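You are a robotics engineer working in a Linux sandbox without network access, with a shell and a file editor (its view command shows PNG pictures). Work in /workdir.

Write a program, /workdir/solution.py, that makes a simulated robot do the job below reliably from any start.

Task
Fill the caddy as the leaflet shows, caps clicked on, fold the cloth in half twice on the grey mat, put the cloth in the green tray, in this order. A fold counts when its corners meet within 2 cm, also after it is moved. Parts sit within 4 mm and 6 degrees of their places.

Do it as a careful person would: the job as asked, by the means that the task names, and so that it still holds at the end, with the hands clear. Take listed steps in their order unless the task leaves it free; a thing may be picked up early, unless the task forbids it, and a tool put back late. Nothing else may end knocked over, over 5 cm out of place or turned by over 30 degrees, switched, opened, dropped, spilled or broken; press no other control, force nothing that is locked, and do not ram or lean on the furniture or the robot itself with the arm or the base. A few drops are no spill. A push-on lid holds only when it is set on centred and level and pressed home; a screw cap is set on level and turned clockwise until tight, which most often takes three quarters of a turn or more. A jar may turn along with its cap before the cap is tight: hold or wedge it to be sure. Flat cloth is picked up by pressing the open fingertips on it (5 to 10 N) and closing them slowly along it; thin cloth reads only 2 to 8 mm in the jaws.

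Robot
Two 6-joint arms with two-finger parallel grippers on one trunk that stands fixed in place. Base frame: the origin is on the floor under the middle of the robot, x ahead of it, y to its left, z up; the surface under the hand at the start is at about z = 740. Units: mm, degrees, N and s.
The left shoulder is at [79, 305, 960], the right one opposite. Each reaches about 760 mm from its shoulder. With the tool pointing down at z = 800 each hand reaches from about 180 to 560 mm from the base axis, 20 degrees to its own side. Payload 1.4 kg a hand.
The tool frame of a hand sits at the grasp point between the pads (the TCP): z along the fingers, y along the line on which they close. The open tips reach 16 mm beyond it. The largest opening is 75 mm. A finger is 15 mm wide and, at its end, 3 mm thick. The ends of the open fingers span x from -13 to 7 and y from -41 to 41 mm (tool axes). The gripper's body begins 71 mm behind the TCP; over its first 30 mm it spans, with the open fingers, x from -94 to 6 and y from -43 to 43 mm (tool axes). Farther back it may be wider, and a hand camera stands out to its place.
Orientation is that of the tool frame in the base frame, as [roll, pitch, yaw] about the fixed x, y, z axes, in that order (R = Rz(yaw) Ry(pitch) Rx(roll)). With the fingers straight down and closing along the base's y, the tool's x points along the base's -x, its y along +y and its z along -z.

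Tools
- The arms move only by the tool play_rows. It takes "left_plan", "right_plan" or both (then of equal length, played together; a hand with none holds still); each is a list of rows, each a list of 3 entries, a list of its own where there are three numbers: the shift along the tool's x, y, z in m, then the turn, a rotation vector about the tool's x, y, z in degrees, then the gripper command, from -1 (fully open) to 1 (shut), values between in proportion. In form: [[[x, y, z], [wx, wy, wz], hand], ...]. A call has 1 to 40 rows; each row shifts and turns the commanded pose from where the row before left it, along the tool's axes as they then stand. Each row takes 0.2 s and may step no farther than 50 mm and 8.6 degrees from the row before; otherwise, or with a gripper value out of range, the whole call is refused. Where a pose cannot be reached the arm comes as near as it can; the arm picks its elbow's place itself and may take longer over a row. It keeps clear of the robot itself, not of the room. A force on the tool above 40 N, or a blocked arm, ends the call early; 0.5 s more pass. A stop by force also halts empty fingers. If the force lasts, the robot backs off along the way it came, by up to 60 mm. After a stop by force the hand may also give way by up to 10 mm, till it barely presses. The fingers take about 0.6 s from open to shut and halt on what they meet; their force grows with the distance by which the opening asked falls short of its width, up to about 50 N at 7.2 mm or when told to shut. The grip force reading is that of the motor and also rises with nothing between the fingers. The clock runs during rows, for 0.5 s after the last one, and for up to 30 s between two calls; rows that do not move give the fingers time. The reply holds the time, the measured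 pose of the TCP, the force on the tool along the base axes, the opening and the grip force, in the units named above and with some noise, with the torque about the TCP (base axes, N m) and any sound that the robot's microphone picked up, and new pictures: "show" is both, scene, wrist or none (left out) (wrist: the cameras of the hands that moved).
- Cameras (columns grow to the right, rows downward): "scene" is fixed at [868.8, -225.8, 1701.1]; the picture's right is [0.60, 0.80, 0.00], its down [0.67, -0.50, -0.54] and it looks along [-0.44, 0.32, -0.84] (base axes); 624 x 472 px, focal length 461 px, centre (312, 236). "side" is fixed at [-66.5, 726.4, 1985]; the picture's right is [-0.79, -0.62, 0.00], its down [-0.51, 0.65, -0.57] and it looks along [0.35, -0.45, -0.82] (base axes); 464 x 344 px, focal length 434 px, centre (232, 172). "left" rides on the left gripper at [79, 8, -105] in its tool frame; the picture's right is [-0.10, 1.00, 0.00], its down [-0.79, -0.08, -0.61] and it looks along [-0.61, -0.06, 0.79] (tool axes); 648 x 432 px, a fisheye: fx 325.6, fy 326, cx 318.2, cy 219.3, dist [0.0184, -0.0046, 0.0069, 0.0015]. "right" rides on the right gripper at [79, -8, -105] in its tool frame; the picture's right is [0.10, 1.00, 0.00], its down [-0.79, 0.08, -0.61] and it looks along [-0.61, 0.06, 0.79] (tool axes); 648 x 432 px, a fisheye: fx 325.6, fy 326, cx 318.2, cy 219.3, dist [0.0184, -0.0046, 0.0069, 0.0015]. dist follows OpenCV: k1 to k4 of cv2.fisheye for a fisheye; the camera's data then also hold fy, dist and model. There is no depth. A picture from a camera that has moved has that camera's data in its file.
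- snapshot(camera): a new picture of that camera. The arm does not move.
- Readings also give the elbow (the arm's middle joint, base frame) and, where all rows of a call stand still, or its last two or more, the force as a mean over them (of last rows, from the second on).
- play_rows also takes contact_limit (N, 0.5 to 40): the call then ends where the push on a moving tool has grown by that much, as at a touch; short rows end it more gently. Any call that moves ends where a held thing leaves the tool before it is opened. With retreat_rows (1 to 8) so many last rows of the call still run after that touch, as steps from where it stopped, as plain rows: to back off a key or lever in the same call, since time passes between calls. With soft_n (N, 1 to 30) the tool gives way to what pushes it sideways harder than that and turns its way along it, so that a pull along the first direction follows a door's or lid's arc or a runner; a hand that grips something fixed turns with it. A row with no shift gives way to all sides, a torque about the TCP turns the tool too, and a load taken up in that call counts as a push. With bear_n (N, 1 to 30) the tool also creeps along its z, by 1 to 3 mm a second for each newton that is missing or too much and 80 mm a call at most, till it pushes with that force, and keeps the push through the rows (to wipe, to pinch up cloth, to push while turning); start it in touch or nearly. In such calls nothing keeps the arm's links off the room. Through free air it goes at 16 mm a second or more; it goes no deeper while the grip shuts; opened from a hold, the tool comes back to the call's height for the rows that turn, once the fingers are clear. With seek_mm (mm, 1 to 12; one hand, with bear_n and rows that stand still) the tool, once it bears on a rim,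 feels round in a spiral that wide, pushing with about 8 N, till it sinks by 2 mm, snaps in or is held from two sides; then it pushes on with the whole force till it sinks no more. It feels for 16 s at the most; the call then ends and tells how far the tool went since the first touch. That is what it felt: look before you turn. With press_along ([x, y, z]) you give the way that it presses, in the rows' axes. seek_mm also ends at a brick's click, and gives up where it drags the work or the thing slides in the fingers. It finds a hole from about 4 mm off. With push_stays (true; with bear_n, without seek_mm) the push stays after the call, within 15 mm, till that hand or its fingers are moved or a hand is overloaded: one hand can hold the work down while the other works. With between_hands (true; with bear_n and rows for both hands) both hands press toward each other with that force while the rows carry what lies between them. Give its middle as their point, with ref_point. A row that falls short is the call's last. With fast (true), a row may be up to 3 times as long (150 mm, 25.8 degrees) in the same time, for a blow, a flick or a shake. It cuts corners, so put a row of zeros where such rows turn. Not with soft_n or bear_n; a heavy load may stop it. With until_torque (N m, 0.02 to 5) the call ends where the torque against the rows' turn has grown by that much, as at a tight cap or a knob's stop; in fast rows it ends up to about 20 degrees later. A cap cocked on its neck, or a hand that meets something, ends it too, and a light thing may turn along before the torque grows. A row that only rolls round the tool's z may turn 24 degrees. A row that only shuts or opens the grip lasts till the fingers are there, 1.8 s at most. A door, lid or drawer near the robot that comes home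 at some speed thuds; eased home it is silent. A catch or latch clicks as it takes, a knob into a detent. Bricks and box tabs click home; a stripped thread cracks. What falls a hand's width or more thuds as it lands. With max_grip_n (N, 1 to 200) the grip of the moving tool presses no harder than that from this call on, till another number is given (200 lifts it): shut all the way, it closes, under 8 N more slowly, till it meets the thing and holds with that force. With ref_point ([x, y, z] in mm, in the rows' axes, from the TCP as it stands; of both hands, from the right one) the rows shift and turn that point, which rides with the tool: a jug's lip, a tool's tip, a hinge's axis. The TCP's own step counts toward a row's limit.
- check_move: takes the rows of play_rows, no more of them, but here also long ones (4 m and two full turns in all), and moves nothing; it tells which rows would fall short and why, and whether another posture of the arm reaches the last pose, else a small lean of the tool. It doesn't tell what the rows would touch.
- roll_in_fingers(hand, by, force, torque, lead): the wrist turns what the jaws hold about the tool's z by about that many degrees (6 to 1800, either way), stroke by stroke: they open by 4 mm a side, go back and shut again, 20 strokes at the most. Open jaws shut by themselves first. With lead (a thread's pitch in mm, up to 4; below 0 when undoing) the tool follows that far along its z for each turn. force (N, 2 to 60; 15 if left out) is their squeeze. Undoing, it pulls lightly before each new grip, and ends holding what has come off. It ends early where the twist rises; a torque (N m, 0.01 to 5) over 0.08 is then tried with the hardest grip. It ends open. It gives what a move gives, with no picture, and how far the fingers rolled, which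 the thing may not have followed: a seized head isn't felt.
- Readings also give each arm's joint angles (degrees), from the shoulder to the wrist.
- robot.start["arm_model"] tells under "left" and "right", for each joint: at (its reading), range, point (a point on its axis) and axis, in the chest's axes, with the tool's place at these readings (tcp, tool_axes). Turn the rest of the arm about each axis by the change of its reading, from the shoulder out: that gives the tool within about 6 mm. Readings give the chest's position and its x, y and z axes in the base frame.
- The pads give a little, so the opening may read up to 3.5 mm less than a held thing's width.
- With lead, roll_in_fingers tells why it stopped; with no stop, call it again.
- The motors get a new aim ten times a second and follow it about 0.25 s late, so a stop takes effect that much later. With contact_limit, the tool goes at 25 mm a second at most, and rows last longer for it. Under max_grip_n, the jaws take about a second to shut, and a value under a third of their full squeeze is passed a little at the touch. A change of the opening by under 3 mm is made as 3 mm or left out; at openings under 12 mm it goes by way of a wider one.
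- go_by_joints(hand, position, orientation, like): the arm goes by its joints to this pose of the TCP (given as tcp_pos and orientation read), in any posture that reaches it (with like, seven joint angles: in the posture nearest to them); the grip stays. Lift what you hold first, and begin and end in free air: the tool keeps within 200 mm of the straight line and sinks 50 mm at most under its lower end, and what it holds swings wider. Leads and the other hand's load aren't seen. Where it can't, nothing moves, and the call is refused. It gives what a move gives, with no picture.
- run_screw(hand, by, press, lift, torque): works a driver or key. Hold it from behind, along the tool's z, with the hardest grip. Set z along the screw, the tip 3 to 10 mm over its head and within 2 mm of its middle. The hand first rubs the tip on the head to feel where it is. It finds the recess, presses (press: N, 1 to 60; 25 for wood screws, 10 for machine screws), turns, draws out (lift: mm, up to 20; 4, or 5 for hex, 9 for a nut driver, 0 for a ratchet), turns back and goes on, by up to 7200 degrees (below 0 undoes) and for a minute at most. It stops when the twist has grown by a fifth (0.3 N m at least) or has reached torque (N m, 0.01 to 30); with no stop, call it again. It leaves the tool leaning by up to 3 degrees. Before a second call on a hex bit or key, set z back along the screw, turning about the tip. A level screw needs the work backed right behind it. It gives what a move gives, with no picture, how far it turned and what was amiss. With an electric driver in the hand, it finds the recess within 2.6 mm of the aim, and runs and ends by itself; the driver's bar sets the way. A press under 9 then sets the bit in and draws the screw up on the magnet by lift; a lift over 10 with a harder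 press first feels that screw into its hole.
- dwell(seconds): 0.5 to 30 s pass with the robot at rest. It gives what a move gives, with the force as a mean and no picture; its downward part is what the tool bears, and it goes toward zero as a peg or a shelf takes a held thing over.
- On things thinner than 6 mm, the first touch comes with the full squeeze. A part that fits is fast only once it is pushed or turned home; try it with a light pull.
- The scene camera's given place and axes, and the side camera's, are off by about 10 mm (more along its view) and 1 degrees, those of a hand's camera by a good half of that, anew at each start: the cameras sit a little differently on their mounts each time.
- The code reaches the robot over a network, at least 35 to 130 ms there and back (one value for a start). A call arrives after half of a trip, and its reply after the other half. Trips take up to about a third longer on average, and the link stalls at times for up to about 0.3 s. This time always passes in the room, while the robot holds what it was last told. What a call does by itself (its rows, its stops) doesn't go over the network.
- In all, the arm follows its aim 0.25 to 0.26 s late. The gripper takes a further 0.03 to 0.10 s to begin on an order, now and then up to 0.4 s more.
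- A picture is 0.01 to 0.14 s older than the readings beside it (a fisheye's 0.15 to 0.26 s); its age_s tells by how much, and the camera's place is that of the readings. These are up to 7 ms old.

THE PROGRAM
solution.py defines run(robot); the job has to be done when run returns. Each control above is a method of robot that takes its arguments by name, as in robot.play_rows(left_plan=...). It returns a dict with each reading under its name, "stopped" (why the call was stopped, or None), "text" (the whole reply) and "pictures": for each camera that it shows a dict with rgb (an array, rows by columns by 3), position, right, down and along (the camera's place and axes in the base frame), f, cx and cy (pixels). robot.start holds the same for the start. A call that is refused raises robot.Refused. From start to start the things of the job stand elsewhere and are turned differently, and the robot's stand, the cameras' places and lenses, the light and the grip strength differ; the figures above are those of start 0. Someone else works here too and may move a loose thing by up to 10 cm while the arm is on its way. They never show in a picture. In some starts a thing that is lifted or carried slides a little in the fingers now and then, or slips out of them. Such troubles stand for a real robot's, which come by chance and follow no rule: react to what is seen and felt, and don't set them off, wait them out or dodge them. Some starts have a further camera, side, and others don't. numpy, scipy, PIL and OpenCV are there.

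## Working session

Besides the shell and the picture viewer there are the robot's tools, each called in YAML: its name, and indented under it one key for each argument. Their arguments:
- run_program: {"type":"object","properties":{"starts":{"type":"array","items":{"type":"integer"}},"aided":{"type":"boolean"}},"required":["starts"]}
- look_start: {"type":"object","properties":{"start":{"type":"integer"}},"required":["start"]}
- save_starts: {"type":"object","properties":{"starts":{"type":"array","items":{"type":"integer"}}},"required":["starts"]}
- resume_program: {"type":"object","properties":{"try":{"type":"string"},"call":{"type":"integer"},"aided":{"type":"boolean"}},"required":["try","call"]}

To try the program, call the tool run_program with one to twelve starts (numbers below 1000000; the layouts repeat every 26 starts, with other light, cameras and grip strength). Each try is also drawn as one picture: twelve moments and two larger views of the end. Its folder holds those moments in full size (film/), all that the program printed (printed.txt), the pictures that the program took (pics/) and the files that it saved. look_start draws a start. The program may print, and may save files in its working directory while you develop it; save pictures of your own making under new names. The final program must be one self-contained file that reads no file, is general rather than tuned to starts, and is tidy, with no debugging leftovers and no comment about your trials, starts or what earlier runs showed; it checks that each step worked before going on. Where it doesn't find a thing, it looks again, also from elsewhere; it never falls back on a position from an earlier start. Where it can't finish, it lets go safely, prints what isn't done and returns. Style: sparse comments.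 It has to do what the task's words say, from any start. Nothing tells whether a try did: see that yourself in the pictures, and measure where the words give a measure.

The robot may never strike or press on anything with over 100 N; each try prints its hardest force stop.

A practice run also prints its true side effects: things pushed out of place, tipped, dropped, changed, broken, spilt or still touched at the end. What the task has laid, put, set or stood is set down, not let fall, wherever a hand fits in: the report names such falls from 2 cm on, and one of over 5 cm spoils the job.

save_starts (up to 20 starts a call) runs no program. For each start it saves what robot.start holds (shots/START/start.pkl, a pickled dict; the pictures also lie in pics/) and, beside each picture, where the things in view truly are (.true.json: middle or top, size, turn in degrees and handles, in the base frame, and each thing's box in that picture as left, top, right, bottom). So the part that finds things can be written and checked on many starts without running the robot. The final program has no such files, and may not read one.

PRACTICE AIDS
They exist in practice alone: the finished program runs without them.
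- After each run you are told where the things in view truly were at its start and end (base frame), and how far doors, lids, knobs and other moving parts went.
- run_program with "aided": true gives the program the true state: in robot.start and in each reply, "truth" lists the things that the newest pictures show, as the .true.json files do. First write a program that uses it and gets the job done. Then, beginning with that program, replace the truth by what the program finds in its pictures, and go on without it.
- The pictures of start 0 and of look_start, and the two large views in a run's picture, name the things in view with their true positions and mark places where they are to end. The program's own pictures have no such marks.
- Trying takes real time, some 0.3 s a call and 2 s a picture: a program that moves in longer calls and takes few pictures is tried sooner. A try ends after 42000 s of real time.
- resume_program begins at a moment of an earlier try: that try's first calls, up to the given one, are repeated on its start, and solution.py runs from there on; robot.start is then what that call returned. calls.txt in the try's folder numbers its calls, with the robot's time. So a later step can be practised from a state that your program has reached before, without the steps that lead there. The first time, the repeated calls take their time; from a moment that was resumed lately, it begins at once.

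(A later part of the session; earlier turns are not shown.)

```bash
cd /workdir && cat src/g_motion.py src/h_survey.py src/c_arm.py
```

```text
PARK = {'left': np.array([10., -28., 98., 85., 0., 0.]), 'right': np.array([-25., -28., 98., 85., 0., 0.])}
EFFORT = np.array([1.5, 1.5, 1., .7, .7, .4])
ROBOT = [box(-100, 170, -430, 430, 785, 860), rod(860, 1800, 50)] + [rod(-100, 40, 62).at(Pose(p)) for p in SHOULDER.values()]


def jaw(width):
    return float(np.clip(1 - 2 * width / OPEN, -1, 1))


def resample(values, times):
    return np.stack([np.interp(times, np.arange(len(values)), column) for column in np.transpose(values)], -1)


class Motion:
    """Moves the arms among the obstacles."""

    def __init__(self, robot):
        self.robot = robot
        self.left, self.right = self.arms = [Arm(side, robot.start) for side in ('left', 'right')]
        self.fixtures, self.things = [], []
        self.chance = np.random.default_rng(1)
        self.snaps = 0

    def other(self, arm):
        return self.right if arm is self.left else self.left

    def scenery(self, skip=()):
        return [solid for thing in self.things if thing not in skip and all(thing is not arm.held for arm in self.arms)
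                for solid in thing.solids()]

    def obstacles(self, arm, skip=()):
        return self.fixtures + [solid.at(arm.base) for solid in ROBOT] + self.scenery(skip)

    def play(self, orders, grips=None, **options):
        """Sends each arm its motor orders, cut into rows that the robot accepts."""
        if not all(np.isfinite(o).all() for o in orders.values()):
            raise Stuck('a pose is out of reach')
        sizes = [np.maximum(norm(shift) / 42, norm(swing) / 7.5) for shift, swing in (arm.steps(o) for arm, o in orders.items())]
        times = np.concatenate([k + np.arange(1, n + 1) / n for k, n in enumerate(np.max(sizes, 0).astype(int) + 1)])
        rows = {arm: resample(np.c_[np.r_[[arm.order], o], np.r_[arm.grip, [arm.grip] * len(o) if grips is None else grips]], times)
                for arm, o in orders.items()}
        for part in np.array_split(np.arange(len(times)), (len(times) + 39) // 40):
            plans = {arm.side + '_plan': arm.rows(r[part, :6], r[part, 6]) for arm, r in rows.items()}
            try:
                reply = self.robot.play_rows(**plans, **options)
            except self.robot.Refused as refusal:
                raise Stuck(str(refusal))
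            self.snaps += any(line.startswith('heard') and ('snap' in line or 'click' in line) for line in reply['text'].splitlines())
            for arm, r in rows.items():
                arm.order, arm.grip = r[part[-1], :6], r[part[-1], 6]
                arm.read(reply)
            if reply['stopped'] or 'fell short' in reply['text'] or 'out of reach' in reply['text']:
                for arm in rows:
                    arm.order = arm.q.copy()
                raise (Slipped if 'held thing' in reply['text'] else Halted)(reply['stopped'] or 'a pose was out of reach')
        return reply

    def follow(self, paths, free=True):
        """Takes the arms along paths of joint angles; in free air, what they miss corrects the next orders."""
        self.play({arm: arm.orders(path) for arm, path in paths.items()})
        for arm, path in paths.items():
            if free:
                arm.order = arm.order + .4 * np.clip(arm.q - path[-1], -1.5, 1.5)

    def glide(self, arm, goal, step=20., free=True):
        path = arm.line(goal, step)
        if slack(path).min() < -1:
            raise Stuck('a straight move is out of reach')
        self.follow({arm: path}, free)

    def nudge(self, arm, shift, point=(0., 0., 0.), rows=1, free=True):
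        """Shifts a point of the tool a little, by the three strong joints, which move more finely than the wrist."""
        change = np.linalg.solve(arm.levers(point)[:, :3], shift)
        moved = np.r_[np.abs(change) > .025, [False] * 3]
        path = arm.q + np.outer(np.arange(1, rows + 1) / rows, np.r_[change, 0, 0, 0] * moved)
        self.play({arm: np.where(moved, arm.orders(path), arm.order)})
        if free:
            arm.order = arm.order + .5 * moved * np.clip(arm.q - path[-1], -1, 1)

    def settle(self, arm, target, point=(0., 0., 0.), within=.7, tries=4):
        for _ in range(tries):
            miss = target - (arm.tool() * Pose(point)).p
            if norm(miss * [1, 1, .5]) < within:
                break
            self.nudge(arm, miss, point, int(norm(miss) / 10) + 1)

    def grip(self, arms, width, rows=3, **options):
        return self.play({arm: [arm.order] * rows for arm in arms}, [jaw(width)] * rows, **options)

    def bearing_on(self, arm, force, point):
        """Motor orders with which a point of the tool pushes with a force on what it touches."""
        give = np.degrees(force @ arm.levers(point)) / STIFFNESS
        arm.lead = np.sign(give)
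        return arm.q + give + STICTION * np.tanh(give / .3)

    def look(self, arm):
        reply = self.play({arm: [arm.order]}, show='wrist')
        return View(arm, reply['pictures'][arm.side]['rgb'])

    def route(self, arm, goal, margin=25.):
        """Joint angles to pass on a free way to the goal."""
        solids, load = self.obstacles(arm) + self.other(arm).solids(), arm.load()
        ends = np.array([arm.q, goal])
        tools = arm.tool(ends)
        near = gap(solids, arm.balls(ends, arm.opening, load), margin)
        if near[1] < -8:
            raise Stuck('something is in the way of the arm')

        def clear(q):
            way = norm(arm.tool(q).p[:, None] - tools.p)
            need = np.minimum((near + .2 * way).min(1), margin) - 2
            return (gap(solids, arm.balls(q, arm.opening, load), margin) >= need) & (slack(q) >= min(0, slack(ends).min()))

        nodes = [ends - [0, lift, 0, 0, 0, 0] for lift in (5, 10, 17, 25, 35)]
        nodes += [arm.joints(tools.shifted(way * d)) for d in (30, 70, 130) for way in (UP, -tools.R[..., 2], UP - tools.R[..., 2])]
        nodes += [np.c_[ends[:, 0], [PARK[arm.side][1:]] * 2]]
        nodes += [ends - [0, 12, 0, 0, 0, 0] + self.chance.normal(0, 12, (2, 6)) / EFFORT for _ in range(20)]
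        nodes = np.concatenate(nodes)
        nodes = nodes[slack(nodes) > 0]
        nodes = np.r_[ends, nodes[clear(nodes)]]
        cost, passed = norm((nodes[:, None] - nodes) * EFFORT) + 4, set()
        while True:
            length, before = sparse.csgraph.dijkstra(cost, False, 1, True)
            if np.isinf(length[0]):
                raise Stuck('there is no free way for the arm')
            way = [0]
            while way[-1] != 1:
                way.append(before[way[-1]])
            for a, b in zip(way, way[1:]):
                if (a, b) not in passed and not clear(np.linspace(nodes[a], nodes[b], int(cost[a, b] / 1.5) + 2)).all():
                    cost[a, b] = cost[b, a] = 0
                    break
                passed.add((a, b))
            else:
                return nodes[way[1:]]

    def travel(self, arm, goal):
        if np.abs(goal - arm.q).max() > 1:
            self.follow({arm: arm.sweep(self.route(arm, goal))})

    def park(self, arm):
        self.travel(arm, PARK[arm.side])
def spot_cloth(picture):
    """Rough place of the cloth in a picture of a fixed camera."""
    red, green, blue = np.moveaxis(picture['rgb'].astype(float), -1, 0)
    count, _, stats, centres = cv2.connectedComponentsWithStats(np.uint8((blue > 1.5 * red) & (blue > 1.1 * green) & (blue > 50)))
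    if count < 2 or stats[1:, 4].max() < (picture['f'] / 15) ** 2:
        return None
    u, v = (centres[1 + stats[1:, 4].argmax()] - [picture['cx'], picture['cy']]) / picture['f']
    ray = np.array(picture['along']) + u * np.array(picture['right']) + v * np.array(picture['down'])
    return picture['position'] + ray * (MAT - picture['position'][2]) / ray[2]


class Survey(Motion):
    """Calibrates the arms and keeps track of what is on the table."""

    def outlooks(self, arm, centre, count, scatter=140.):
        """Joint angles, unlike one another, at which the hand's camera looks down on a part of the table."""
        draw = lambda low, high: self.chance.uniform(low, high, 8000)
        tools = Pose(np.c_[draw(260, 620), centre[1] + draw(-260, 260), draw(925, 1060)], aim(draw(-70, 70), draw(-20, 45), draw(-25, 25)))
        q, eye, ray = arm.joints(tools), (tools * arm.mount).p, tools.R @ unit([-.45, 0, .9])
        miss = norm((eye + ray * ((TABLE - eye[:, 2:]) / ray[:, 2:]) - centre)[:, :2])
        good = np.nonzero((slack(q) > 6) & (ray[:, 2] < -.4) & (q[:, 1] > -25))[0]
        good = good[np.argsort(miss[good])][:600]
        good = good[gap(self.obstacles(arm) + self.other(arm).solids(), arm.balls(q[good], OPEN, arm.load())) > 25]
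        q = q[good[:max(np.sum(miss[good] < scatter), 3 * count)]]
        picked = [0]
        while len(picked) < min(count, len(q)):
            picked.append(int(norm((q[:, None] - q[picked]) * [1.5, 1, 1, 1, 1.5, .7]).min(1).argmax()))
        return list(q[picked]) if len(q) else []

    def tour(self, arm, centre, count, scatter=140.):
        self.park(self.other(arm))
        stops, views = self.outlooks(arm, centre, count, scatter), []
        while stops:
            self.travel(arm, stops.pop(int(np.argmin([norm(q - arm.q) for q in stops]))))
            views.append(self.look(arm))
        return views

    def calibrate(self):
        self.fixtures = [box(170, 2000, -2000, 2000, 0, 875)]
        self.park(self.right)
        self.park(self.left)
        cameras = [name for name in ('scene', 'side') if name in self.robot.start['pictures']]
        spots = (spot_cloth(self.robot.snapshot(camera=name)['pictures'][name]) for name in cameras * 2)
        middle = next((spot for spot in spots if spot is not None), None)
        if middle is None:
            raise Stuck('the cloth was not found')
        self.fixtures += [box(765, 2000, -2000, 2000, 0, 2000), box(-2000, 2000, middle[1] + 640, 2000, 0, 2000)]
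        self.mat, self.views, self.landmarks = None, {}, []
        for arm, side in ((self.left, 230), (self.right, -120)):
            for attempt in range(3):
                self.views[arm] = self.tour(arm, middle + [40, side, 0], 18 + 4 * attempt, 160)
                calibration = Calibration(arm, self.views[arm])
                try:
                    self.mat = calibration.solve(self.mat)
                    break
                except Stuck:
                    calibration.undo()
            else:
                raise Stuck(f'the {arm.side} camera could not be calibrated')
            self.landmarks += list(calibration.landmarks())

    def on_mat(self, x, y, z=0.):
        return self.mat.carry(np.array([[x, y, z]], float))[0]

    def locate(self, thing, views):
        """Searches the views for a thing; tells whether it was found."""
        x, y, _ = self.mat.p
        grid = Map(x - 300, x + 400, y - 560, y + 60, 4) if thing.shape is TRAY else Map(x - 290, x + 310, y - 150, y + 590, 2)
        contents = [other for other in self.things if thing in (other.base, other.base and other.base.base)]
        best, others = (None, .55), self.scenery([thing] + contents)
        for guess in guesses(thing, views, grid, [marker.colour for marker in self.markers if marker.base]):
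            middle = (guess * Pose(thing.shape.middle)).p
            near = sorted((view for view in views if view.sees(middle[None])[0]), key=lambda view: norm(view.pose.p - middle))
            riders = [solid.at(guess * thing.pose.inv()) for other in contents for solid in other.solids()]
            found = fit(thing.shape, guess, near[:6], [10, 10, 3, 1, 1, 10], others=others + riders, about=middle)
            if found[1] > best[1] and gap(others, carry_balls(found[0], thing.shape.balls)) > -6:
                best = found
        if best[0]:
            self.shift(thing, best[0])
            thing.base = None
        return best[0] is not None

    def shift(self, thing, pose):
        """Moves a thing, with all that sits in it."""
        for other in self.things:
            if other.base is thing:
                self.shift(other, pose * thing.pose.inv() * other.pose)
        thing.pose = pose

    def furnish(self):
        self.mat = self.mat * flat(0, 0, 0, -90 * round(bearing(self.mat.R[:, 0]) / 90))
        self.caddy, self.tray = Thing('caddy', CADDY), Thing('tray', TRAY, 'green')
        self.bottle, self.eraser = Thing('bottle', BOTTLE, 'orange'), Thing('eraser', ERASER, 'yellow')
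        self.markers = [Thing(ink + ' marker', MARKER, ink) for ink in INKS]
        self.caps = [Thing(ink + ' cap', CAP, ink) for ink in INKS]
        self.things = [self.caddy, self.tray, self.bottle, self.eraser] + self.markers + self.caps
        points = np.array(self.landmarks)
        points = points[(points[:, 2] > TABLE + 20) & (self.mat.inv().carry(points)[:, 0] > MAT_HALF)]
        self.fixtures = [box(-2000, 2000, -2000, 2000, 0, TABLE), box(-2000, 2000, 760, 2000, -800, 1300).at(self.mat)] + boards(points, self.chance)
        for thing in self.things:
            self.locate(thing, self.views[self.right if thing is self.tray else self.left])
        for marker in self.markers:
            if marker.pose:
                level = flat(*marker.pose.p[:2], TABLE, bearing(marker.pose.R[:, 2]))
                self.fixtures += [box(start, end, -24, 24, 0, 10).at(level) for start, end in RACK_BARS]
FLEX = np.array([0., .035, .065, .13, .35, 0.])
BACKLASH = .11
STICTION = np.array([.24, .25, .2, .15, .15, .15])
STIFFNESS = np.radians([80e3, 80e3, 80e3, 10e3, 10e3, 10e3])
LINK_MASS = [0., 1.47, .98, .47, .4, .8]
OPEN = 75.


class Stuck(Exception):
    """A step that did not work."""


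class Lost(Stuck):
    """A thing that is nowhere to be seen."""


class Halted(Stuck):
    """A move that ended early."""


class Slipped(Halted):
    """A thing that has left the fingers."""


def joint_axes(frames):
    return [frame[..., k] for frame, k in zip(frames, (2, 1, 1, 1, 2, 0))]


def droop(side, q):
    """Degrees by which the links hang off their motors under their own weight."""
    origins, frames, _, _ = chain(side, q)
    centres = [origins[0], (origins[1] + origins[2]) / 2, (origins[2] + origins[3]) / 2 + 20 * frames[2][..., 2],
               (origins[3] + origins[4]) / 2, origins[4] + 20 * frames[4][..., 0], origins[4] + frames[5] @ [80., 0., -10.]]
    torque = np.stack([sum(np.sum(np.cross(centres[k] - origins[j], -.00981 * LINK_MASS[k] * UP) * axis, -1)
                           for k in range(j, 6)) for j, axis in enumerate(joint_axes(frames))], -1)
    return FLEX * torque + BACKLASH * np.tanh(torque / .05)


class Arm:
    """One arm. Its joint angles are those of the motors; its poses are true ones, as far as it is calibrated."""

    def __init__(self, side, reply):
        self.side = side
        self.offsets = np.zeros(6)
        self.mount = Pose(*MOUNT[side])
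        self.base = Pose()
        self.lens = Lens(reply['pictures'][side])
        self.lead = np.zeros(6)
        self.grip = -1.
        self.held = self.hold = self.grasp = None
        self.read(reply)
        self.order = self.q.copy()

    def read(self, reply):
        self.q = inverse(self.side, *pose_of(reply, self.side))
        if not np.all(np.abs(self.q - joints_of(reply, self.side)) < 3):
            self.q = joints_of(reply, self.side)
        self.q[0] -= BACKLASH * self.lead[0]
        self.opening = reply[self.side + '_grip_width']
        self.force = np.array(reply.get(self.side + '_mean force', reply[self.side + '_ft_force']), float)

    def tool(self, q=None):
        q = self.q if q is None else q
        return self.base * Pose(*forward(self.side, q + self.offsets + droop(self.side, q)))

    def joints(self, tool):
        local = (self.base.inv() * tool)[...]
        q = inverse(self.side, local.p, local.R) - self.offsets
        return q - droop(self.side, q - droop(self.side, q))

    def balls(self, q, opening, load=None):
        """Balls that cover the arm from the elbow on, and what it holds."""
        origins, frames, _, _ = chain(self.side, q + self.offsets)
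        fore = [origins[2] + frames[2] @ [x, 0., z] for x, z in ((0, 0), (60, 55), (120, 60), (180, 60), (245, 60))]
        centres = self.base.carry(np.stack(fore + [origins[4], origins[4] + 35 * frames[4][..., 2]], -2))
        radii = np.broadcast_to(np.array([48., 38, 36, 36, 44, 44, 40])[:, None], centres.shape[:-1] + (1,))
        hand = hand_balls(self.side, opening)
        hand = hand if load is None else np.r_[hand, load]
        return np.concatenate([carry_balls(self.tool(q), hand), np.concatenate([centres, radii], -1)], -2)

    def load(self):
        return carry_balls(self.hold, self.held.shape.balls) if self.held else None

    def solids(self):
        """The arm as an obstacle for the other one."""
        balls, half = self.balls(self.q, self.opening)[-8:], self.opening / 2
        balls = np.r_[balls, [[*(balls[1, :3] + SHOULDER[self.side]) / 2, 70]]]
        hand = [box(-97, 9, -47, 47, -103, -69), box(0, 97, -26, 26, -123, -87)]
        hand += [box(x, 7, -half - thick, half + thick, z - 18, z) for x, thick, z in ((-24, 5, 16), (-43, 12, -2), (-62, 19, -20), (-88, 27, -38), (-88, 27, -52))]
        return [Solid(Pose(centre), [0, 0, 0], pad=r) for *centre, r in balls] + [solid.at(self.tool()) for solid in hand]

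    def levers(self, point, q=None):
        """Millimetres that a point of the tool moves for a degree of each joint."""
        q = self.q if q is None else q
        return ((self.tool(q + .01 * np.eye(6)) * Pose(point)).p - (self.tool(q) * Pose(point)).p).T / .01

    def line(self, goal, step=25., start=None):
        start = start or self.tool()
        n = int(max(norm(goal.p - start.p) / step, norm(turn_of(start.R.T @ goal.R)) / 5)) + 1
        return self.joints(start.toward(goal, np.arange(1, n + 1) / n))

    def sweep(self, vias, step=30.):
        """A path through joint space, in steps that rows can take."""
        path, start = [], self.q
        for via in vias:
            poses = self.tool(np.linspace(start, via, 25))
            shift = norm(np.diff(poses.p, axis=0)).max()
            swing = norm(turn_of(np.swapaxes(poses.R[:-1], 1, 2) @ poses.R[1:])).max()
            ticks = np.linspace(0, 1, int(24 * max(shift / step, swing / 6)) + 2)
            path += list(start + np.outer(np.r_[ticks[1] / 2, ticks[1:-1], 1 - ticks[1] / 3, 1], via - start))
            start = via

    def orders(self, path):
        """Motor orders for a path: each joint is led by as much as friction keeps it back."""
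        orders, last = [], self.q
        for q in path:
            moved = np.abs(q - last) > .02
            self.lead = np.where(moved, np.sign(q - last), self.lead)
            last = np.where(moved, q, last)
            orders.append(last + STICTION * self.lead)
        return np.array(orders)

    def steps(self, orders):
        poses = Pose(*forward(self.side, np.r_[[self.order], orders]))
        steps = poses[:-1].inv() * poses[1:]
        return steps.p, turn_of(steps.R)

    def rows(self, orders, grips):
        return [[(p / 1000).tolist(), w.tolist(), float(g)] for p, w, g in zip(*self.steps(orders), grips)]
```

```bash
cd /workdir && cat src/j_hands.py src/k_caddy.py
```

```text
SIGHT = unit([-.3, 0, .95])
SQUEEZE = {MARKER: 30, CAP: 30, BOTTLE: 20, ERASER: 25, CADDY: 40}
TIPPED = 12.
END_FOR_END = Pose(CAP_LENGTH * UP, rot(1, 180))
ON_TABLE, IN_CADDY = [6, 6, 1, .4, .4, 6], [1.5, 1.5, 1.5, 1.5, 1.5, 1]
GRIPPED, SLID = [1.5, .7, .6, .5, .8, .5], [4, .7, 2, 1, 5, 1]


class Hands(Planner):
    """Finds, takes and puts down rigid things."""

    def gaze(self, spot, distance=220., skip=(), along_=None, arms=None, near=None, unlike=()):
        """A picture of a spot: from above, or at a slant along a given direction; and not like earlier views."""
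        draw = lambda low, high: self.chance.uniform(low, high, 4000)
        for farthest, arm in product((1.7, 2.4), arms or self.arms):
            R = aim(draw(-130, 130), draw(-40, 65), draw(-40, 40))
            rays, far = R @ SIGHT, draw(farthest / 2, farthest)
            eyes = spot - (distance * far)[:, None] * rays
            q = arm.joints(Pose(eyes - R @ arm.mount.p, R))
            angle = 5 * (1 + rays[:, 2]) if along_ is None else 8 * np.abs(np.abs(rays @ along_) - .75)
            cost = (norm((q - arm.q) * EFFORT) / 70 if near is None else norm((q - near) * EFFORT) / 15) + 2 * far + angle
            cost += sum(8 * np.maximum(1 - norm(rays - unit(spot - view.pose.p)) / .7, 0) for view in unlike)
            good = np.nonzero((slack(q) > 5) & (rays[:, 2] < -.45) & (q[:, 1] > -30))[0]
            good = good[np.argsort(cost[good])][:250]
            if len(good):
                self.park(self.other(arm))
                good = good[gap(self.obstacles(arm) + self.other(arm).solids(), arm.balls(q[good], OPEN, arm.load())) > 22]
                sights = spot - rays[good, None] * np.arange(25., 300, 5)[:, None]
                cost[good] += 4 * (gap(self.scenery(skip), np.dstack([sights, np.zeros(sights.shape[:2])])) < 15)
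            if len(good):
                self.travel(arm, q[good[cost[good].argmin()]])
                if not arm.held:
                    arm.grip = -1.
                return self.look(arm)
        raise Stuck('no camera can be brought to look there')

    def blockers(self, thing, view):
        held = view.arm.held
        return self.scenery([thing]) + ([solid.at(view.tool * view.arm.hold) for solid in held.shape.solids] if held else [])

    def alike(self, thing):
        return [solid for other in self.markers + self.caps if other is not thing and other.colour == thing.colour for solid in other.solids()]

    def refit(self, thing, view, reaches=(14, 8, 4, 2), least=.5, hidden_counts=False):
        """Corrects the pose of a thing from a picture; tells whether it was seen there."""
        spread = IN_CADDY if thing.base else ON_TABLE
        pose, score = fit(thing.shape, thing.pose, [view], spread, reaches, self.blockers(thing, view), about=thing.middle())
        self.note('refit', thing, pose, score)  # dev
        if score > least:
            self.shift(thing, pose)
        return score > least or hidden_counts and score < 0

    def inspect(self, thing, unlike=()):
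        return self.gaze(thing.middle(), 200., [thing], thing.pose.R[:, 2] if thing.shape is CAP else None, unlike=unlike)

    def find(self, thing):
        """Looks at a thing where it was last seen; failing that, ever wider around."""
        views, last = [], thing.pose and thing.middle()
        for _ in range(3 * bool(thing.pose)):
            views.append(self.inspect(thing, views))
            if self.refit(thing, views[-1], least=.6):
                return views[-1]
            self.locate(thing, views)
        sweeps = [(self.left, self.on_mat(0, 330), 8, 200), (self.left, self.on_mat(0, 100), 8, 200), (self.right, self.on_mat(0, -250), 8, 200)]
        for sweep in [(view.arm, last, 5, 90) for view in views[:1]] + sweeps[::-1 if thing is self.tray else 1]:
            if self.locate(thing, self.tour(*sweep)) and self.refit(thing, view := self.inspect(thing)):
                return view
        raise Lost(f'the {thing.name} was not found')

    def facing(self, cap, view):
        """Above zero where the cap's pose starts at its open end, which looks dark."""
        eye = cap.pose.inv().carry(view.pose.p[None])[0]
        end = CAP_LENGTH * (eye[2] > CAP_LENGTH / 2)
        level = lambda points: sample(view.colour, view.pixels(cap.pose.carry(np.array(points, float)))).max(1) + .005
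        centre = np.percentile(level(np.concatenate([circle(0, 0, end, radius, 8) for radius in (1.5, 3.5, 5.5)])), 15)
        ring, side = np.median(level(circle(0, 0, end, 8.8))), np.median(level([[*(10 * unit(eye[:2])), z] for z in range(8, 33, 6)]))
        log('   cap end %.2f ring %.2f side %.2f' % (centre, ring, side)); self.crop(view, cap.middle(), 'end')  # dev
        plain = np.clip(abs(unit(eye - end * UP)[2]) * 4 - 1, 0, 1)
        return plain * np.clip(np.log(centre / np.sqrt(ring * side) / .53), -.7, .7) * (1 if end else -1)

    def face_cap(self, cap, view):
        views, vote = [view], self.facing(cap, view)
        while abs(vote) < .3 and len(views) < 3:
            views.append(self.inspect(cap, views))
            vote += self.facing(cap, views[-1]) if self.refit(cap, views[-1]) else 0
        if vote < 0:
            cap.pose = cap.pose * END_FOR_END

    def relax(self, arm):
        self.play({arm: np.linspace(arm.order, arm.q, 4)[1:]})
        arm.lead[:] = 0

    def take(self, thing, stance):
        arm, planned = stance.arm, thing.pose
        self.park(self.other(arm))
        arm.grip = jaw(stance.opening)
        self.travel(arm, arm.joints(stance.tool.shifted(stance.way)))
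        view = self.look(arm)
        self.crop(view, thing.middle(), 'pre')  # dev
        if not self.refit(thing, view) or norm((thing.pose * planned.inv() * stance.tool).p - stance.tool.p) > 8:
            raise Stuck(f'the {thing.name} has moved')
        tool, way = thing.pose * planned.inv() * stance.tool, unit(stance.way)
        tool = Pose(tool.p, rot(2, bearing((tool.R @ stance.tool.R.T)[:, 0])) @ stance.tool.R)
        self.glide(arm, tool.shifted(22 * way))
        self.settle(arm, (tool * Pose(PAD)).p + 22 * way, PAD, 1.5)
        self.glide(arm, tool, 8)
        self.settle(arm, (tool * Pose(PAD)).p, PAD, 1., 2)
        if norm((arm.tool() * Pose(PAD)).p - (tool * Pose(PAD)).p) > 6:
            self.relax(arm)
            self.glide(arm, arm.tool().shifted(stance.way), 12)
            raise Stuck(f'the fingers met something beside the {thing.name}')
        self.grip([arm], 0, 1, max_grip_n=SQUEEZE[thing.shape])
        arm.held, arm.hold, arm.grasp, thing.base = thing, stance.hold, stance.hold, None
        log('   gripped', arm.opening, 'of', stance.width, 'miss', (tool.inv() * arm.tool()).p)  # dev
        if not -5 < arm.opening - stance.width < 5:
            self.let_go(arm, stance.way, stance.opening)
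            raise Stuck(f'the {thing.name} was missed')
        self.glide(arm, arm.tool().shifted(35 * UP), 10)

    def check_hold(self, arm, view):
        """Measures how the thing lies in the fingers, where it may have slid or turned."""
        thing = arm.held
        if arm.opening < 9:
            raise Slipped(thing.name)

        def measure(start, spread):
            hold, score = fit(thing.shape, start, [view], spread, (8, 5, 3, 2), held=True, about=PAD, alike=self.alike(thing))
            return hold, score, score - norm((hold * arm.grasp.inv() * Pose(PAD)).p - PAD) / 80 - norm(turn_of(hold.R @ arm.grasp.R.T)) / 100

        hold, score, _ = measure(arm.grasp, GRIPPED)
        if 0 <= score < .65:
            length = arm.grasp.R[:, 0 if thing.shape is ERASER else 2]
            tries = [Pose(PAD, rot(1, swing)) * arm.grasp.shifted(slide * length - PAD) for swing in (0, -12, 12, -25, 25) for slide in (0, -7, 7, -14, 14)]
            slid, better, _ = max((measure(start, SLID) for start in tries), key=lambda found: found[2])
            log('   slid? %.2f -> %.2f' % (score, better))  # dev
            if better > max(score + .15, .6):
                arm.grasp, hold, score = slid, slid, better
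        log('   hold %.2f' % score, (hold * arm.grasp.inv() * Pose(PAD)).p - PAD, turn_of(hold.R @ arm.grasp.R.T), arm.opening)  # dev
        if score > .4:
            arm.hold = hold

    def let_go(self, arm, way, opening):
        thing = arm.held
        self.grip([arm], opening, 3)
        thing.pose, arm.held = arm.tool() * arm.hold, None
        self.glide(arm, arm.tool().shifted(way), 12)

    def align(self, arm, base, target, within):
        """Brings the held thing to a pose that is given relative to a base, watching both; fails if the base has gone."""
        for _ in range(5):
            view = self.look(arm)
            self.crop(view, (base.pose * target).p, 'put')  # dev
            self.check_hold(arm, view)
            if view.sees((base.pose * target).carry(np.array([[0, 0, -12.]])))[0] and not self.refit(base, view, (8, 4, 2), .35, True):
                return False
            now, goal = arm.tool() * arm.hold, base.pose * target
            miss, skew = goal.p - now.p, norm(turn_of(now.R.T @ goal.R))
            log('   miss', miss, 'skew %.1f' % skew)  # dev
            if skew > 7:
                return False
            if norm(miss[:2]) < 2 * within and abs(miss[2]) < 4 and skew < 2:
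                self.settle(arm, goal.p, arm.hold.p, within)
                break
            if skew > 1.5 or norm(miss) > 15:
                self.glide(arm, goal.shifted(2 * UP) * arm.hold.inv(), 10)
            self.settle(arm, goal.p, arm.hold.p, within)
        return True

    def slant(self, arm, entry):
        """The side to which a round thing can best be tipped over its hole, so that one edge of it dips in."""
        sides = rot(2, np.arange(0, 360, 30))[..., 0]
        tools = Pose(entry.p, turn(TIPPED * np.cross(UP, sides)) @ entry.R) * arm.hold.inv()
        q = np.array([arm.joints(tools.shifted(shift)) for shift in (14 * UP - 4 * sides, 3 * sides - 10 * UP)])
        room = gap(self.surroundings(arm, []), arm.balls(np.nan_to_num(q), arm.opening), 12.).min(0)
        return sides[np.argmax(np.minimum(room, 2 * slack(q).min(0)) - 12 * tools.R[:, 2, 2] + self.chance.uniform(0, 1, len(sides)))]

    def entry(self, arm, seat, goal):
        """The pose from which the held thing is felt into its seat, and the side on which it then touches the wall."""
        shape, side, R = arm.held.shape, 0 * UP, goal.R
        if shape in (MARKER, BOTTLE):
            side = self.slant(arm, goal.shifted(seat.depth * UP))
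            R = turn(TIPPED * np.cross(UP, side)) @ R
        if shape is ERASER:
            side = -seat.frame().R[:, 1]
        pose = Pose(goal.p - 3.3 * side, R)
        return pose.shifted((seat.mouth() + 4.5 - shape.bottom(pose)) * UP), side

    def leaving(self, arm, seat):
        options = self.leaves(arm, arm.held, seat, Holds(stack([arm.hold]), [arm.opening + 1], [0]))
        log('   put cost %.0f' % options.cost.min(), self.desc(options.stance(0, options.cost.argmin())))  # dev
        return options.stance(0, options.cost.argmin()) if np.isfinite(options.cost.min()) else None

    def lower(self, arm, goal, beyond=1.):
        now = (arm.tool() * arm.hold).p
        self.glide(arm, Pose([*now[:2], goal.p[2] - beyond], goal.R) * arm.hold.inv(), 5, False)
        log('   lowered', (arm.tool() * arm.hold).p - goal.p)  # dev

    def set_down(self, arm, seat):
        """Puts the held thing on the table."""
        thing = arm.held
        self.check_hold(arm, self.look(arm))
        raised = (Seat(None, list(seat.poses().shifted(height * UP)), 0, seat.costs) for height in (0, 4, 9, 15))
        stance = next(filter(None, (self.leaving(arm, seat) for seat in raised)), None)
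        if not stance:
            raise Stuck(f'the {thing.name} cannot be put down as it is held')
        goal = stance.tool * arm.hold
        self.travel(arm, arm.joints(stance.tool.shifted(28 * UP)))
        self.settle(arm, goal.p + 24 * UP, arm.hold.p, 2, 2)
        self.lower(arm, goal, 2)
        self.relax(arm)
        self.let_go(arm, stance.way, stance.opening + 1)
        thing.pose = goal.shifted((TABLE - thing.shape.bottom(goal)) * UP)

    def enter(self, arm, seat, side, goal):
        """Feels the held thing into its seat; tells whether it went in."""
        shifts = [-8 * UP, 7 * side - 3 * UP, -5 * UP] if side.any() else [-14 * UP]
        across = np.cross(UP, side) if side.any() else arm.tool().R[:, 1]
        for k, shift in enumerate(shifts + [6 * across - UP, -12 * across - UP, 6 * across - 2 * UP]):
            self.push(arm, shift, arm.hold.p)
            now = arm.tool() * arm.hold
            log('   dip', now.p - goal.p, '%.1f' % (seat.mouth() - arm.held.shape.bottom(now)))  # dev
            if k >= len(shifts) - 1 and arm.held.shape.bottom(now) < seat.mouth() - 5.5:
                break
        else:
            return False
        if side.any():
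            self.glide(arm, Pose([*(now.p - 1.5 * side)[:2], max(now.p[2] - 4, goal.p[2])], goal.R) * arm.hold.inv(), 5, False)
        self.lower(arm, goal)
        return (arm.tool() * arm.hold).p[2] < goal.p[2] + 8

    def insert(self, arm, seat):
        """Brings the held thing into a seat in the caddy and lets go of it there."""
        thing, base, sure, stance, misses = arm.held, seat.base, False, None, 0
        for _ in range(6):
            stance = self.leaving(arm, seat) or sure and stance
            if not stance or misses > 1 + (thing.shape is not CAP):
                break
            goal = stance.tool * stance.hold
            entry, side = self.entry(arm, seat, goal)
            place, entry = base.pose.inv() * goal, base.pose.inv() * entry
            hover = lambda: arm.joints((base.pose * entry).shifted(5 * UP) * arm.hold.inv())
            if not sure:
                view = self.gaze([*goal.p[:2], seat.mouth()], 170., [base], arms=[arm], near=hover())
                self.crop(view, base.middle(), 'base')  # dev
                self.check_hold(arm, view)
                if not self.refit(base, view):
                    self.find(self.caddy)
                    continue
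            if slack(hover()) < 0:
                continue
            self.travel(arm, hover())
            sure = self.align(arm, base, entry, .8)
            if sure and self.enter(arm, seat, side, base.pose * place):
                self.crop(self.look(arm), goal.p, 'seated')  # dev
                thing.fast = thing.shape is not CAP or self.press(arm)
                self.relax(arm)
                self.let_go(arm, stance.way, stance.opening + 1)
                thing.pose, thing.base = base.pose * seat.places[0], base
                return
            misses += sure
            self.relax(arm)
            self.lift(arm, seat.mouth() + 10)
        raise Stuck(f'the {thing.name} does not go in')

    def lift(self, arm, level):
        """Lifts the held thing straight up till it clears a level."""
        height = level - arm.held.shape.bottom(arm.tool() * arm.hold)
        if height > 1:
            self.nudge(arm, height * UP, arm.hold.p, int(height / 7) + 1)

    def put(self, arm, seat):
        (self.insert if seat.base else self.set_down)(arm, seat)

    def press(self, arm):
        """Presses the held cap home, ever harder; tells whether it snapped."""
        snaps = self.snaps
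        with suppress(Halted):
            self.grip([arm], 0, 1, max_grip_n=200)
            for force in range(6, 34, 3):
                self.play({arm: np.linspace(arm.order, self.bearing_on(arm, -force * UP, arm.hold.p), 4)[1:]})
                log('   press', force, (arm.tool() * arm.hold).p, arm.force, self.snaps - snaps)  # dev
                if self.snaps > snaps:
                    break
        return self.snaps > snaps

    def push(self, arm, shift, point, rows=3):
        """Adds a shift to what the strong joints are told, whatever holds the tool back."""
        change = np.r_[np.linalg.solve(arm.levers(point)[:, :3], shift), 0, 0, 0]
        lead = np.where(np.abs(change) > .025, np.sign(change), arm.lead)
        start, arm.lead = arm.order + STICTION * (lead - arm.lead), lead
        self.play({arm: start + np.outer(np.arange(1, rows + 1) / rows, change)})
class Filler(Hands):
    """Fills the caddy: markers, then caps, then eraser and bottle."""

    def sequence(self):
        far = lambda thing: -norm((self.caddy.pose * Pose(HOLES[thing.colour])).p - SHOULDER['left'])
        return sorted(self.markers, key=far) + sorted(self.caps, key=far) + [self.eraser, self.bottle]

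    @contextmanager
    def foreseen(self, things):
        """The table as it will be when these things are in their seats; their present places count as taken."""
        poses, fixtures = [thing.pose for thing in things], self.fixtures
        self.fixtures = fixtures + [solid for thing in things for solid in thing.solids()]
        for thing in things:
            thing.pose = self.seat(thing).poses()[0]
        try:
            yield
        finally:
            self.fixtures = fixtures
            for thing, pose in zip(things, poses):
                thing.pose = pose

    def taking(self, thing):
        return min([(options.cost[:, 0] + options.holds.cost).min() for options in self.takes(thing)] + [HOPELESS])

    def seating(self, thing):
        with self.foreseen(self.markers + self.caps):
            holds = HOLDS[thing.shape]
            return min((self.leaves(self.left, thing, self.seat(thing), holds).cost.min(1) + holds.cost).min(), HOPELESS)

    def better_stand(self):
        """A slightly different place for the empty caddy, where it bars a thing or a seat; otherwise None."""
        tests = [(self.taking, thing) for thing in self.sequence() if thing.pose] + [(self.seating, self.eraser)]
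        tests = [(test, thing) for test, thing in tests if test(thing) > 38]
        if not tests:
            return None
        solids, stand = self.fixtures[1:] + self.scenery([self.caddy]), self.caddy.pose
        shifts = [0 * UP] + [30 * heading(way) for way in range(0, 360, 60)]
        tried = [(stand.shifted(shift) * flat(0, 0, 0, yaw), norm(shift) / 8 + abs(yaw) / 5) for shift in shifts for yaw in (0, -20, 20)]
        costs = []
        for self.caddy.pose, effort in tried:
            balls = carry_balls(self.caddy.pose, CADDY.balls)
            free = gap(solids, balls) > 6 and (carry_balls(self.mat.inv(), balls)[:, 1] - balls[:, 3]).min() > MAT_HALF - 15
            costs.append(effort - 10 * (effort == 0) + sum(test(thing) for test, thing in tests) if free or effort == 0 else np.inf)
        self.caddy.pose = stand
        log('stand', [thing.name for _, thing in tests], np.array(costs))  # dev
        return Seat(None, [tried[np.argmin(costs)][0]], 0) if np.argmin(costs) else None

    def clearing_ahead(self, thing):
        """A place for a thing that the markers, once they stand, would bar; otherwise None."""
        now, sequence = self.taking(thing), self.sequence()
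        with self.foreseen(sequence[:sequence.index(thing)]):
            return self.clearings(thing, self.seat(thing)) if self.taking(thing) > max(now + 4, 18) else None

    def spot(self, thing):
        view = self.find(thing)
        if thing.shape is CAP:
            self.face_cap(thing, view)

    def rescue(self):
        """After a step that failed: lifts the hands clear, and puts down what they still hold."""
        for arm in self.arms:
            for attempt in range(3):
                with suppress(Stuck):
                    thing = arm.held
                    if thing:
                        self.grip([arm], 0, 2)
                    if thing and arm.opening < 9:
                        thing.pose, arm.held = arm.tool() * arm.hold, None
                        thing.pose.p[2] = TABLE + 10
                    if arm.tool().p[2] < TABLE + 190:
                        self.glide(arm, arm.tool().shifted(40 * UP), 10)
                    if arm.held:
                        self.put(arm, self.clearings(thing, self.seat(thing) if thing.shape in RESTS else None))
                    break

    def bring(self, thing, where):
        """Moves a thing that is in the way to the place that a function names, if it names one."""
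        for attempt in range(3):
            try:
                if not (thing.pose and where()):
                    return
                log('BRING', thing.name, self.robot.n)  # dev
                self.spot(thing)
                seat = where()
                stance = seat and self.choose(thing, self.takes(thing), seat)[1]
                if stance:
                    self.take(thing, stance)
                    self.put(stance.arm, seat)
                    self.find(thing)
                return
            except Stuck as trouble:
                log('   STUCK', trouble, self.robot.n)  # dev
                self.rescue()

    def sits(self, thing, view):
        """Tells whether a picture shows a thing in its seat."""
        seat = self.seat(thing).poses()[0]
        seat = seat * flat(0, 0, 0, 180 * (thing.pose.R[:, 0] @ seat.R[:, 0] < 0))
        pose, score = fit(thing.shape, seat, [view], [3, 3, 3, 3, 3, 3], (10, 6, 3, 2), self.blockers(thing, view), about=thing.middle())
        miss, tilt = (pose * Pose(thing.shape.middle)).p - (seat * Pose(thing.shape.middle)).p, np.degrees(norm(pose.R[:2, 2]))
        self.note('seated? %s tilt %.1f' % (miss, tilt), thing, pose, score)  # dev
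        return score > .45 and norm(miss) < 4.5 and tilt < 4.5 and (thing.fast or miss[2] < 0)

    def seated(self, thing):
        views = []
        for _ in range(3):
            views.append(self.gaze(thing.middle(), 190., [thing], UP, unlike=views))
            self.crop(views[-1], thing.middle(), 'check')  # dev
            if not self.refit(self.caddy, views[-1], least=.4, hidden_counts=True):
                self.find(self.caddy)
            elif self.sits(thing, views[-1]):
                return True
        return False

    def place(self, thing):
        for attempt in range(9):
            log(thing.name, attempt, self.robot.n)  # dev
            try:
                if thing.base and self.seated(thing):
                    return
                if any(arm.held for arm in self.arms):
                    raise Stuck('a hand is not free')
                self.spot(thing)
                goal = self.seat(thing)
                stance, seat = self.plan(thing, goal)
                log('   take', self.desc(stance), 'cost %.0f' % self.plan_cost, seat is goal)  # dev
                self.take(thing, stance)
                self.put(stance.arm, seat)
            except Stuck as trouble:
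                log('   STUCK', trouble, self.robot.n)  # dev
                thing.failures += 1 + 2 * isinstance(trouble, Lost)
                self.rescue()
                if thing.failures > 5:
                    break
        raise Stuck(f'the {thing.name} is not in its place')

    def fill(self):
        self.find(self.caddy)
        self.bring(self.caddy, self.better_stand)
        for thing in self.caps + [self.eraser, self.bottle]:
            self.bring(thing, lambda: self.clearing_ahead(thing))
        for thing in self.sequence():
            self.place(thing)
            self.mark(thing.name)  # dev
        view = self.gaze(self.caddy.middle() + 40 * UP, 230., [self.caddy], UP)
        self.crop(view, self.caddy.middle(), 'all')  # dev
        self.refit(self.caddy, view, least=.4)
        for thing in self.caps + [self.eraser, self.bottle]:
            if not self.sits(thing, view):
                self.place(thing)
```

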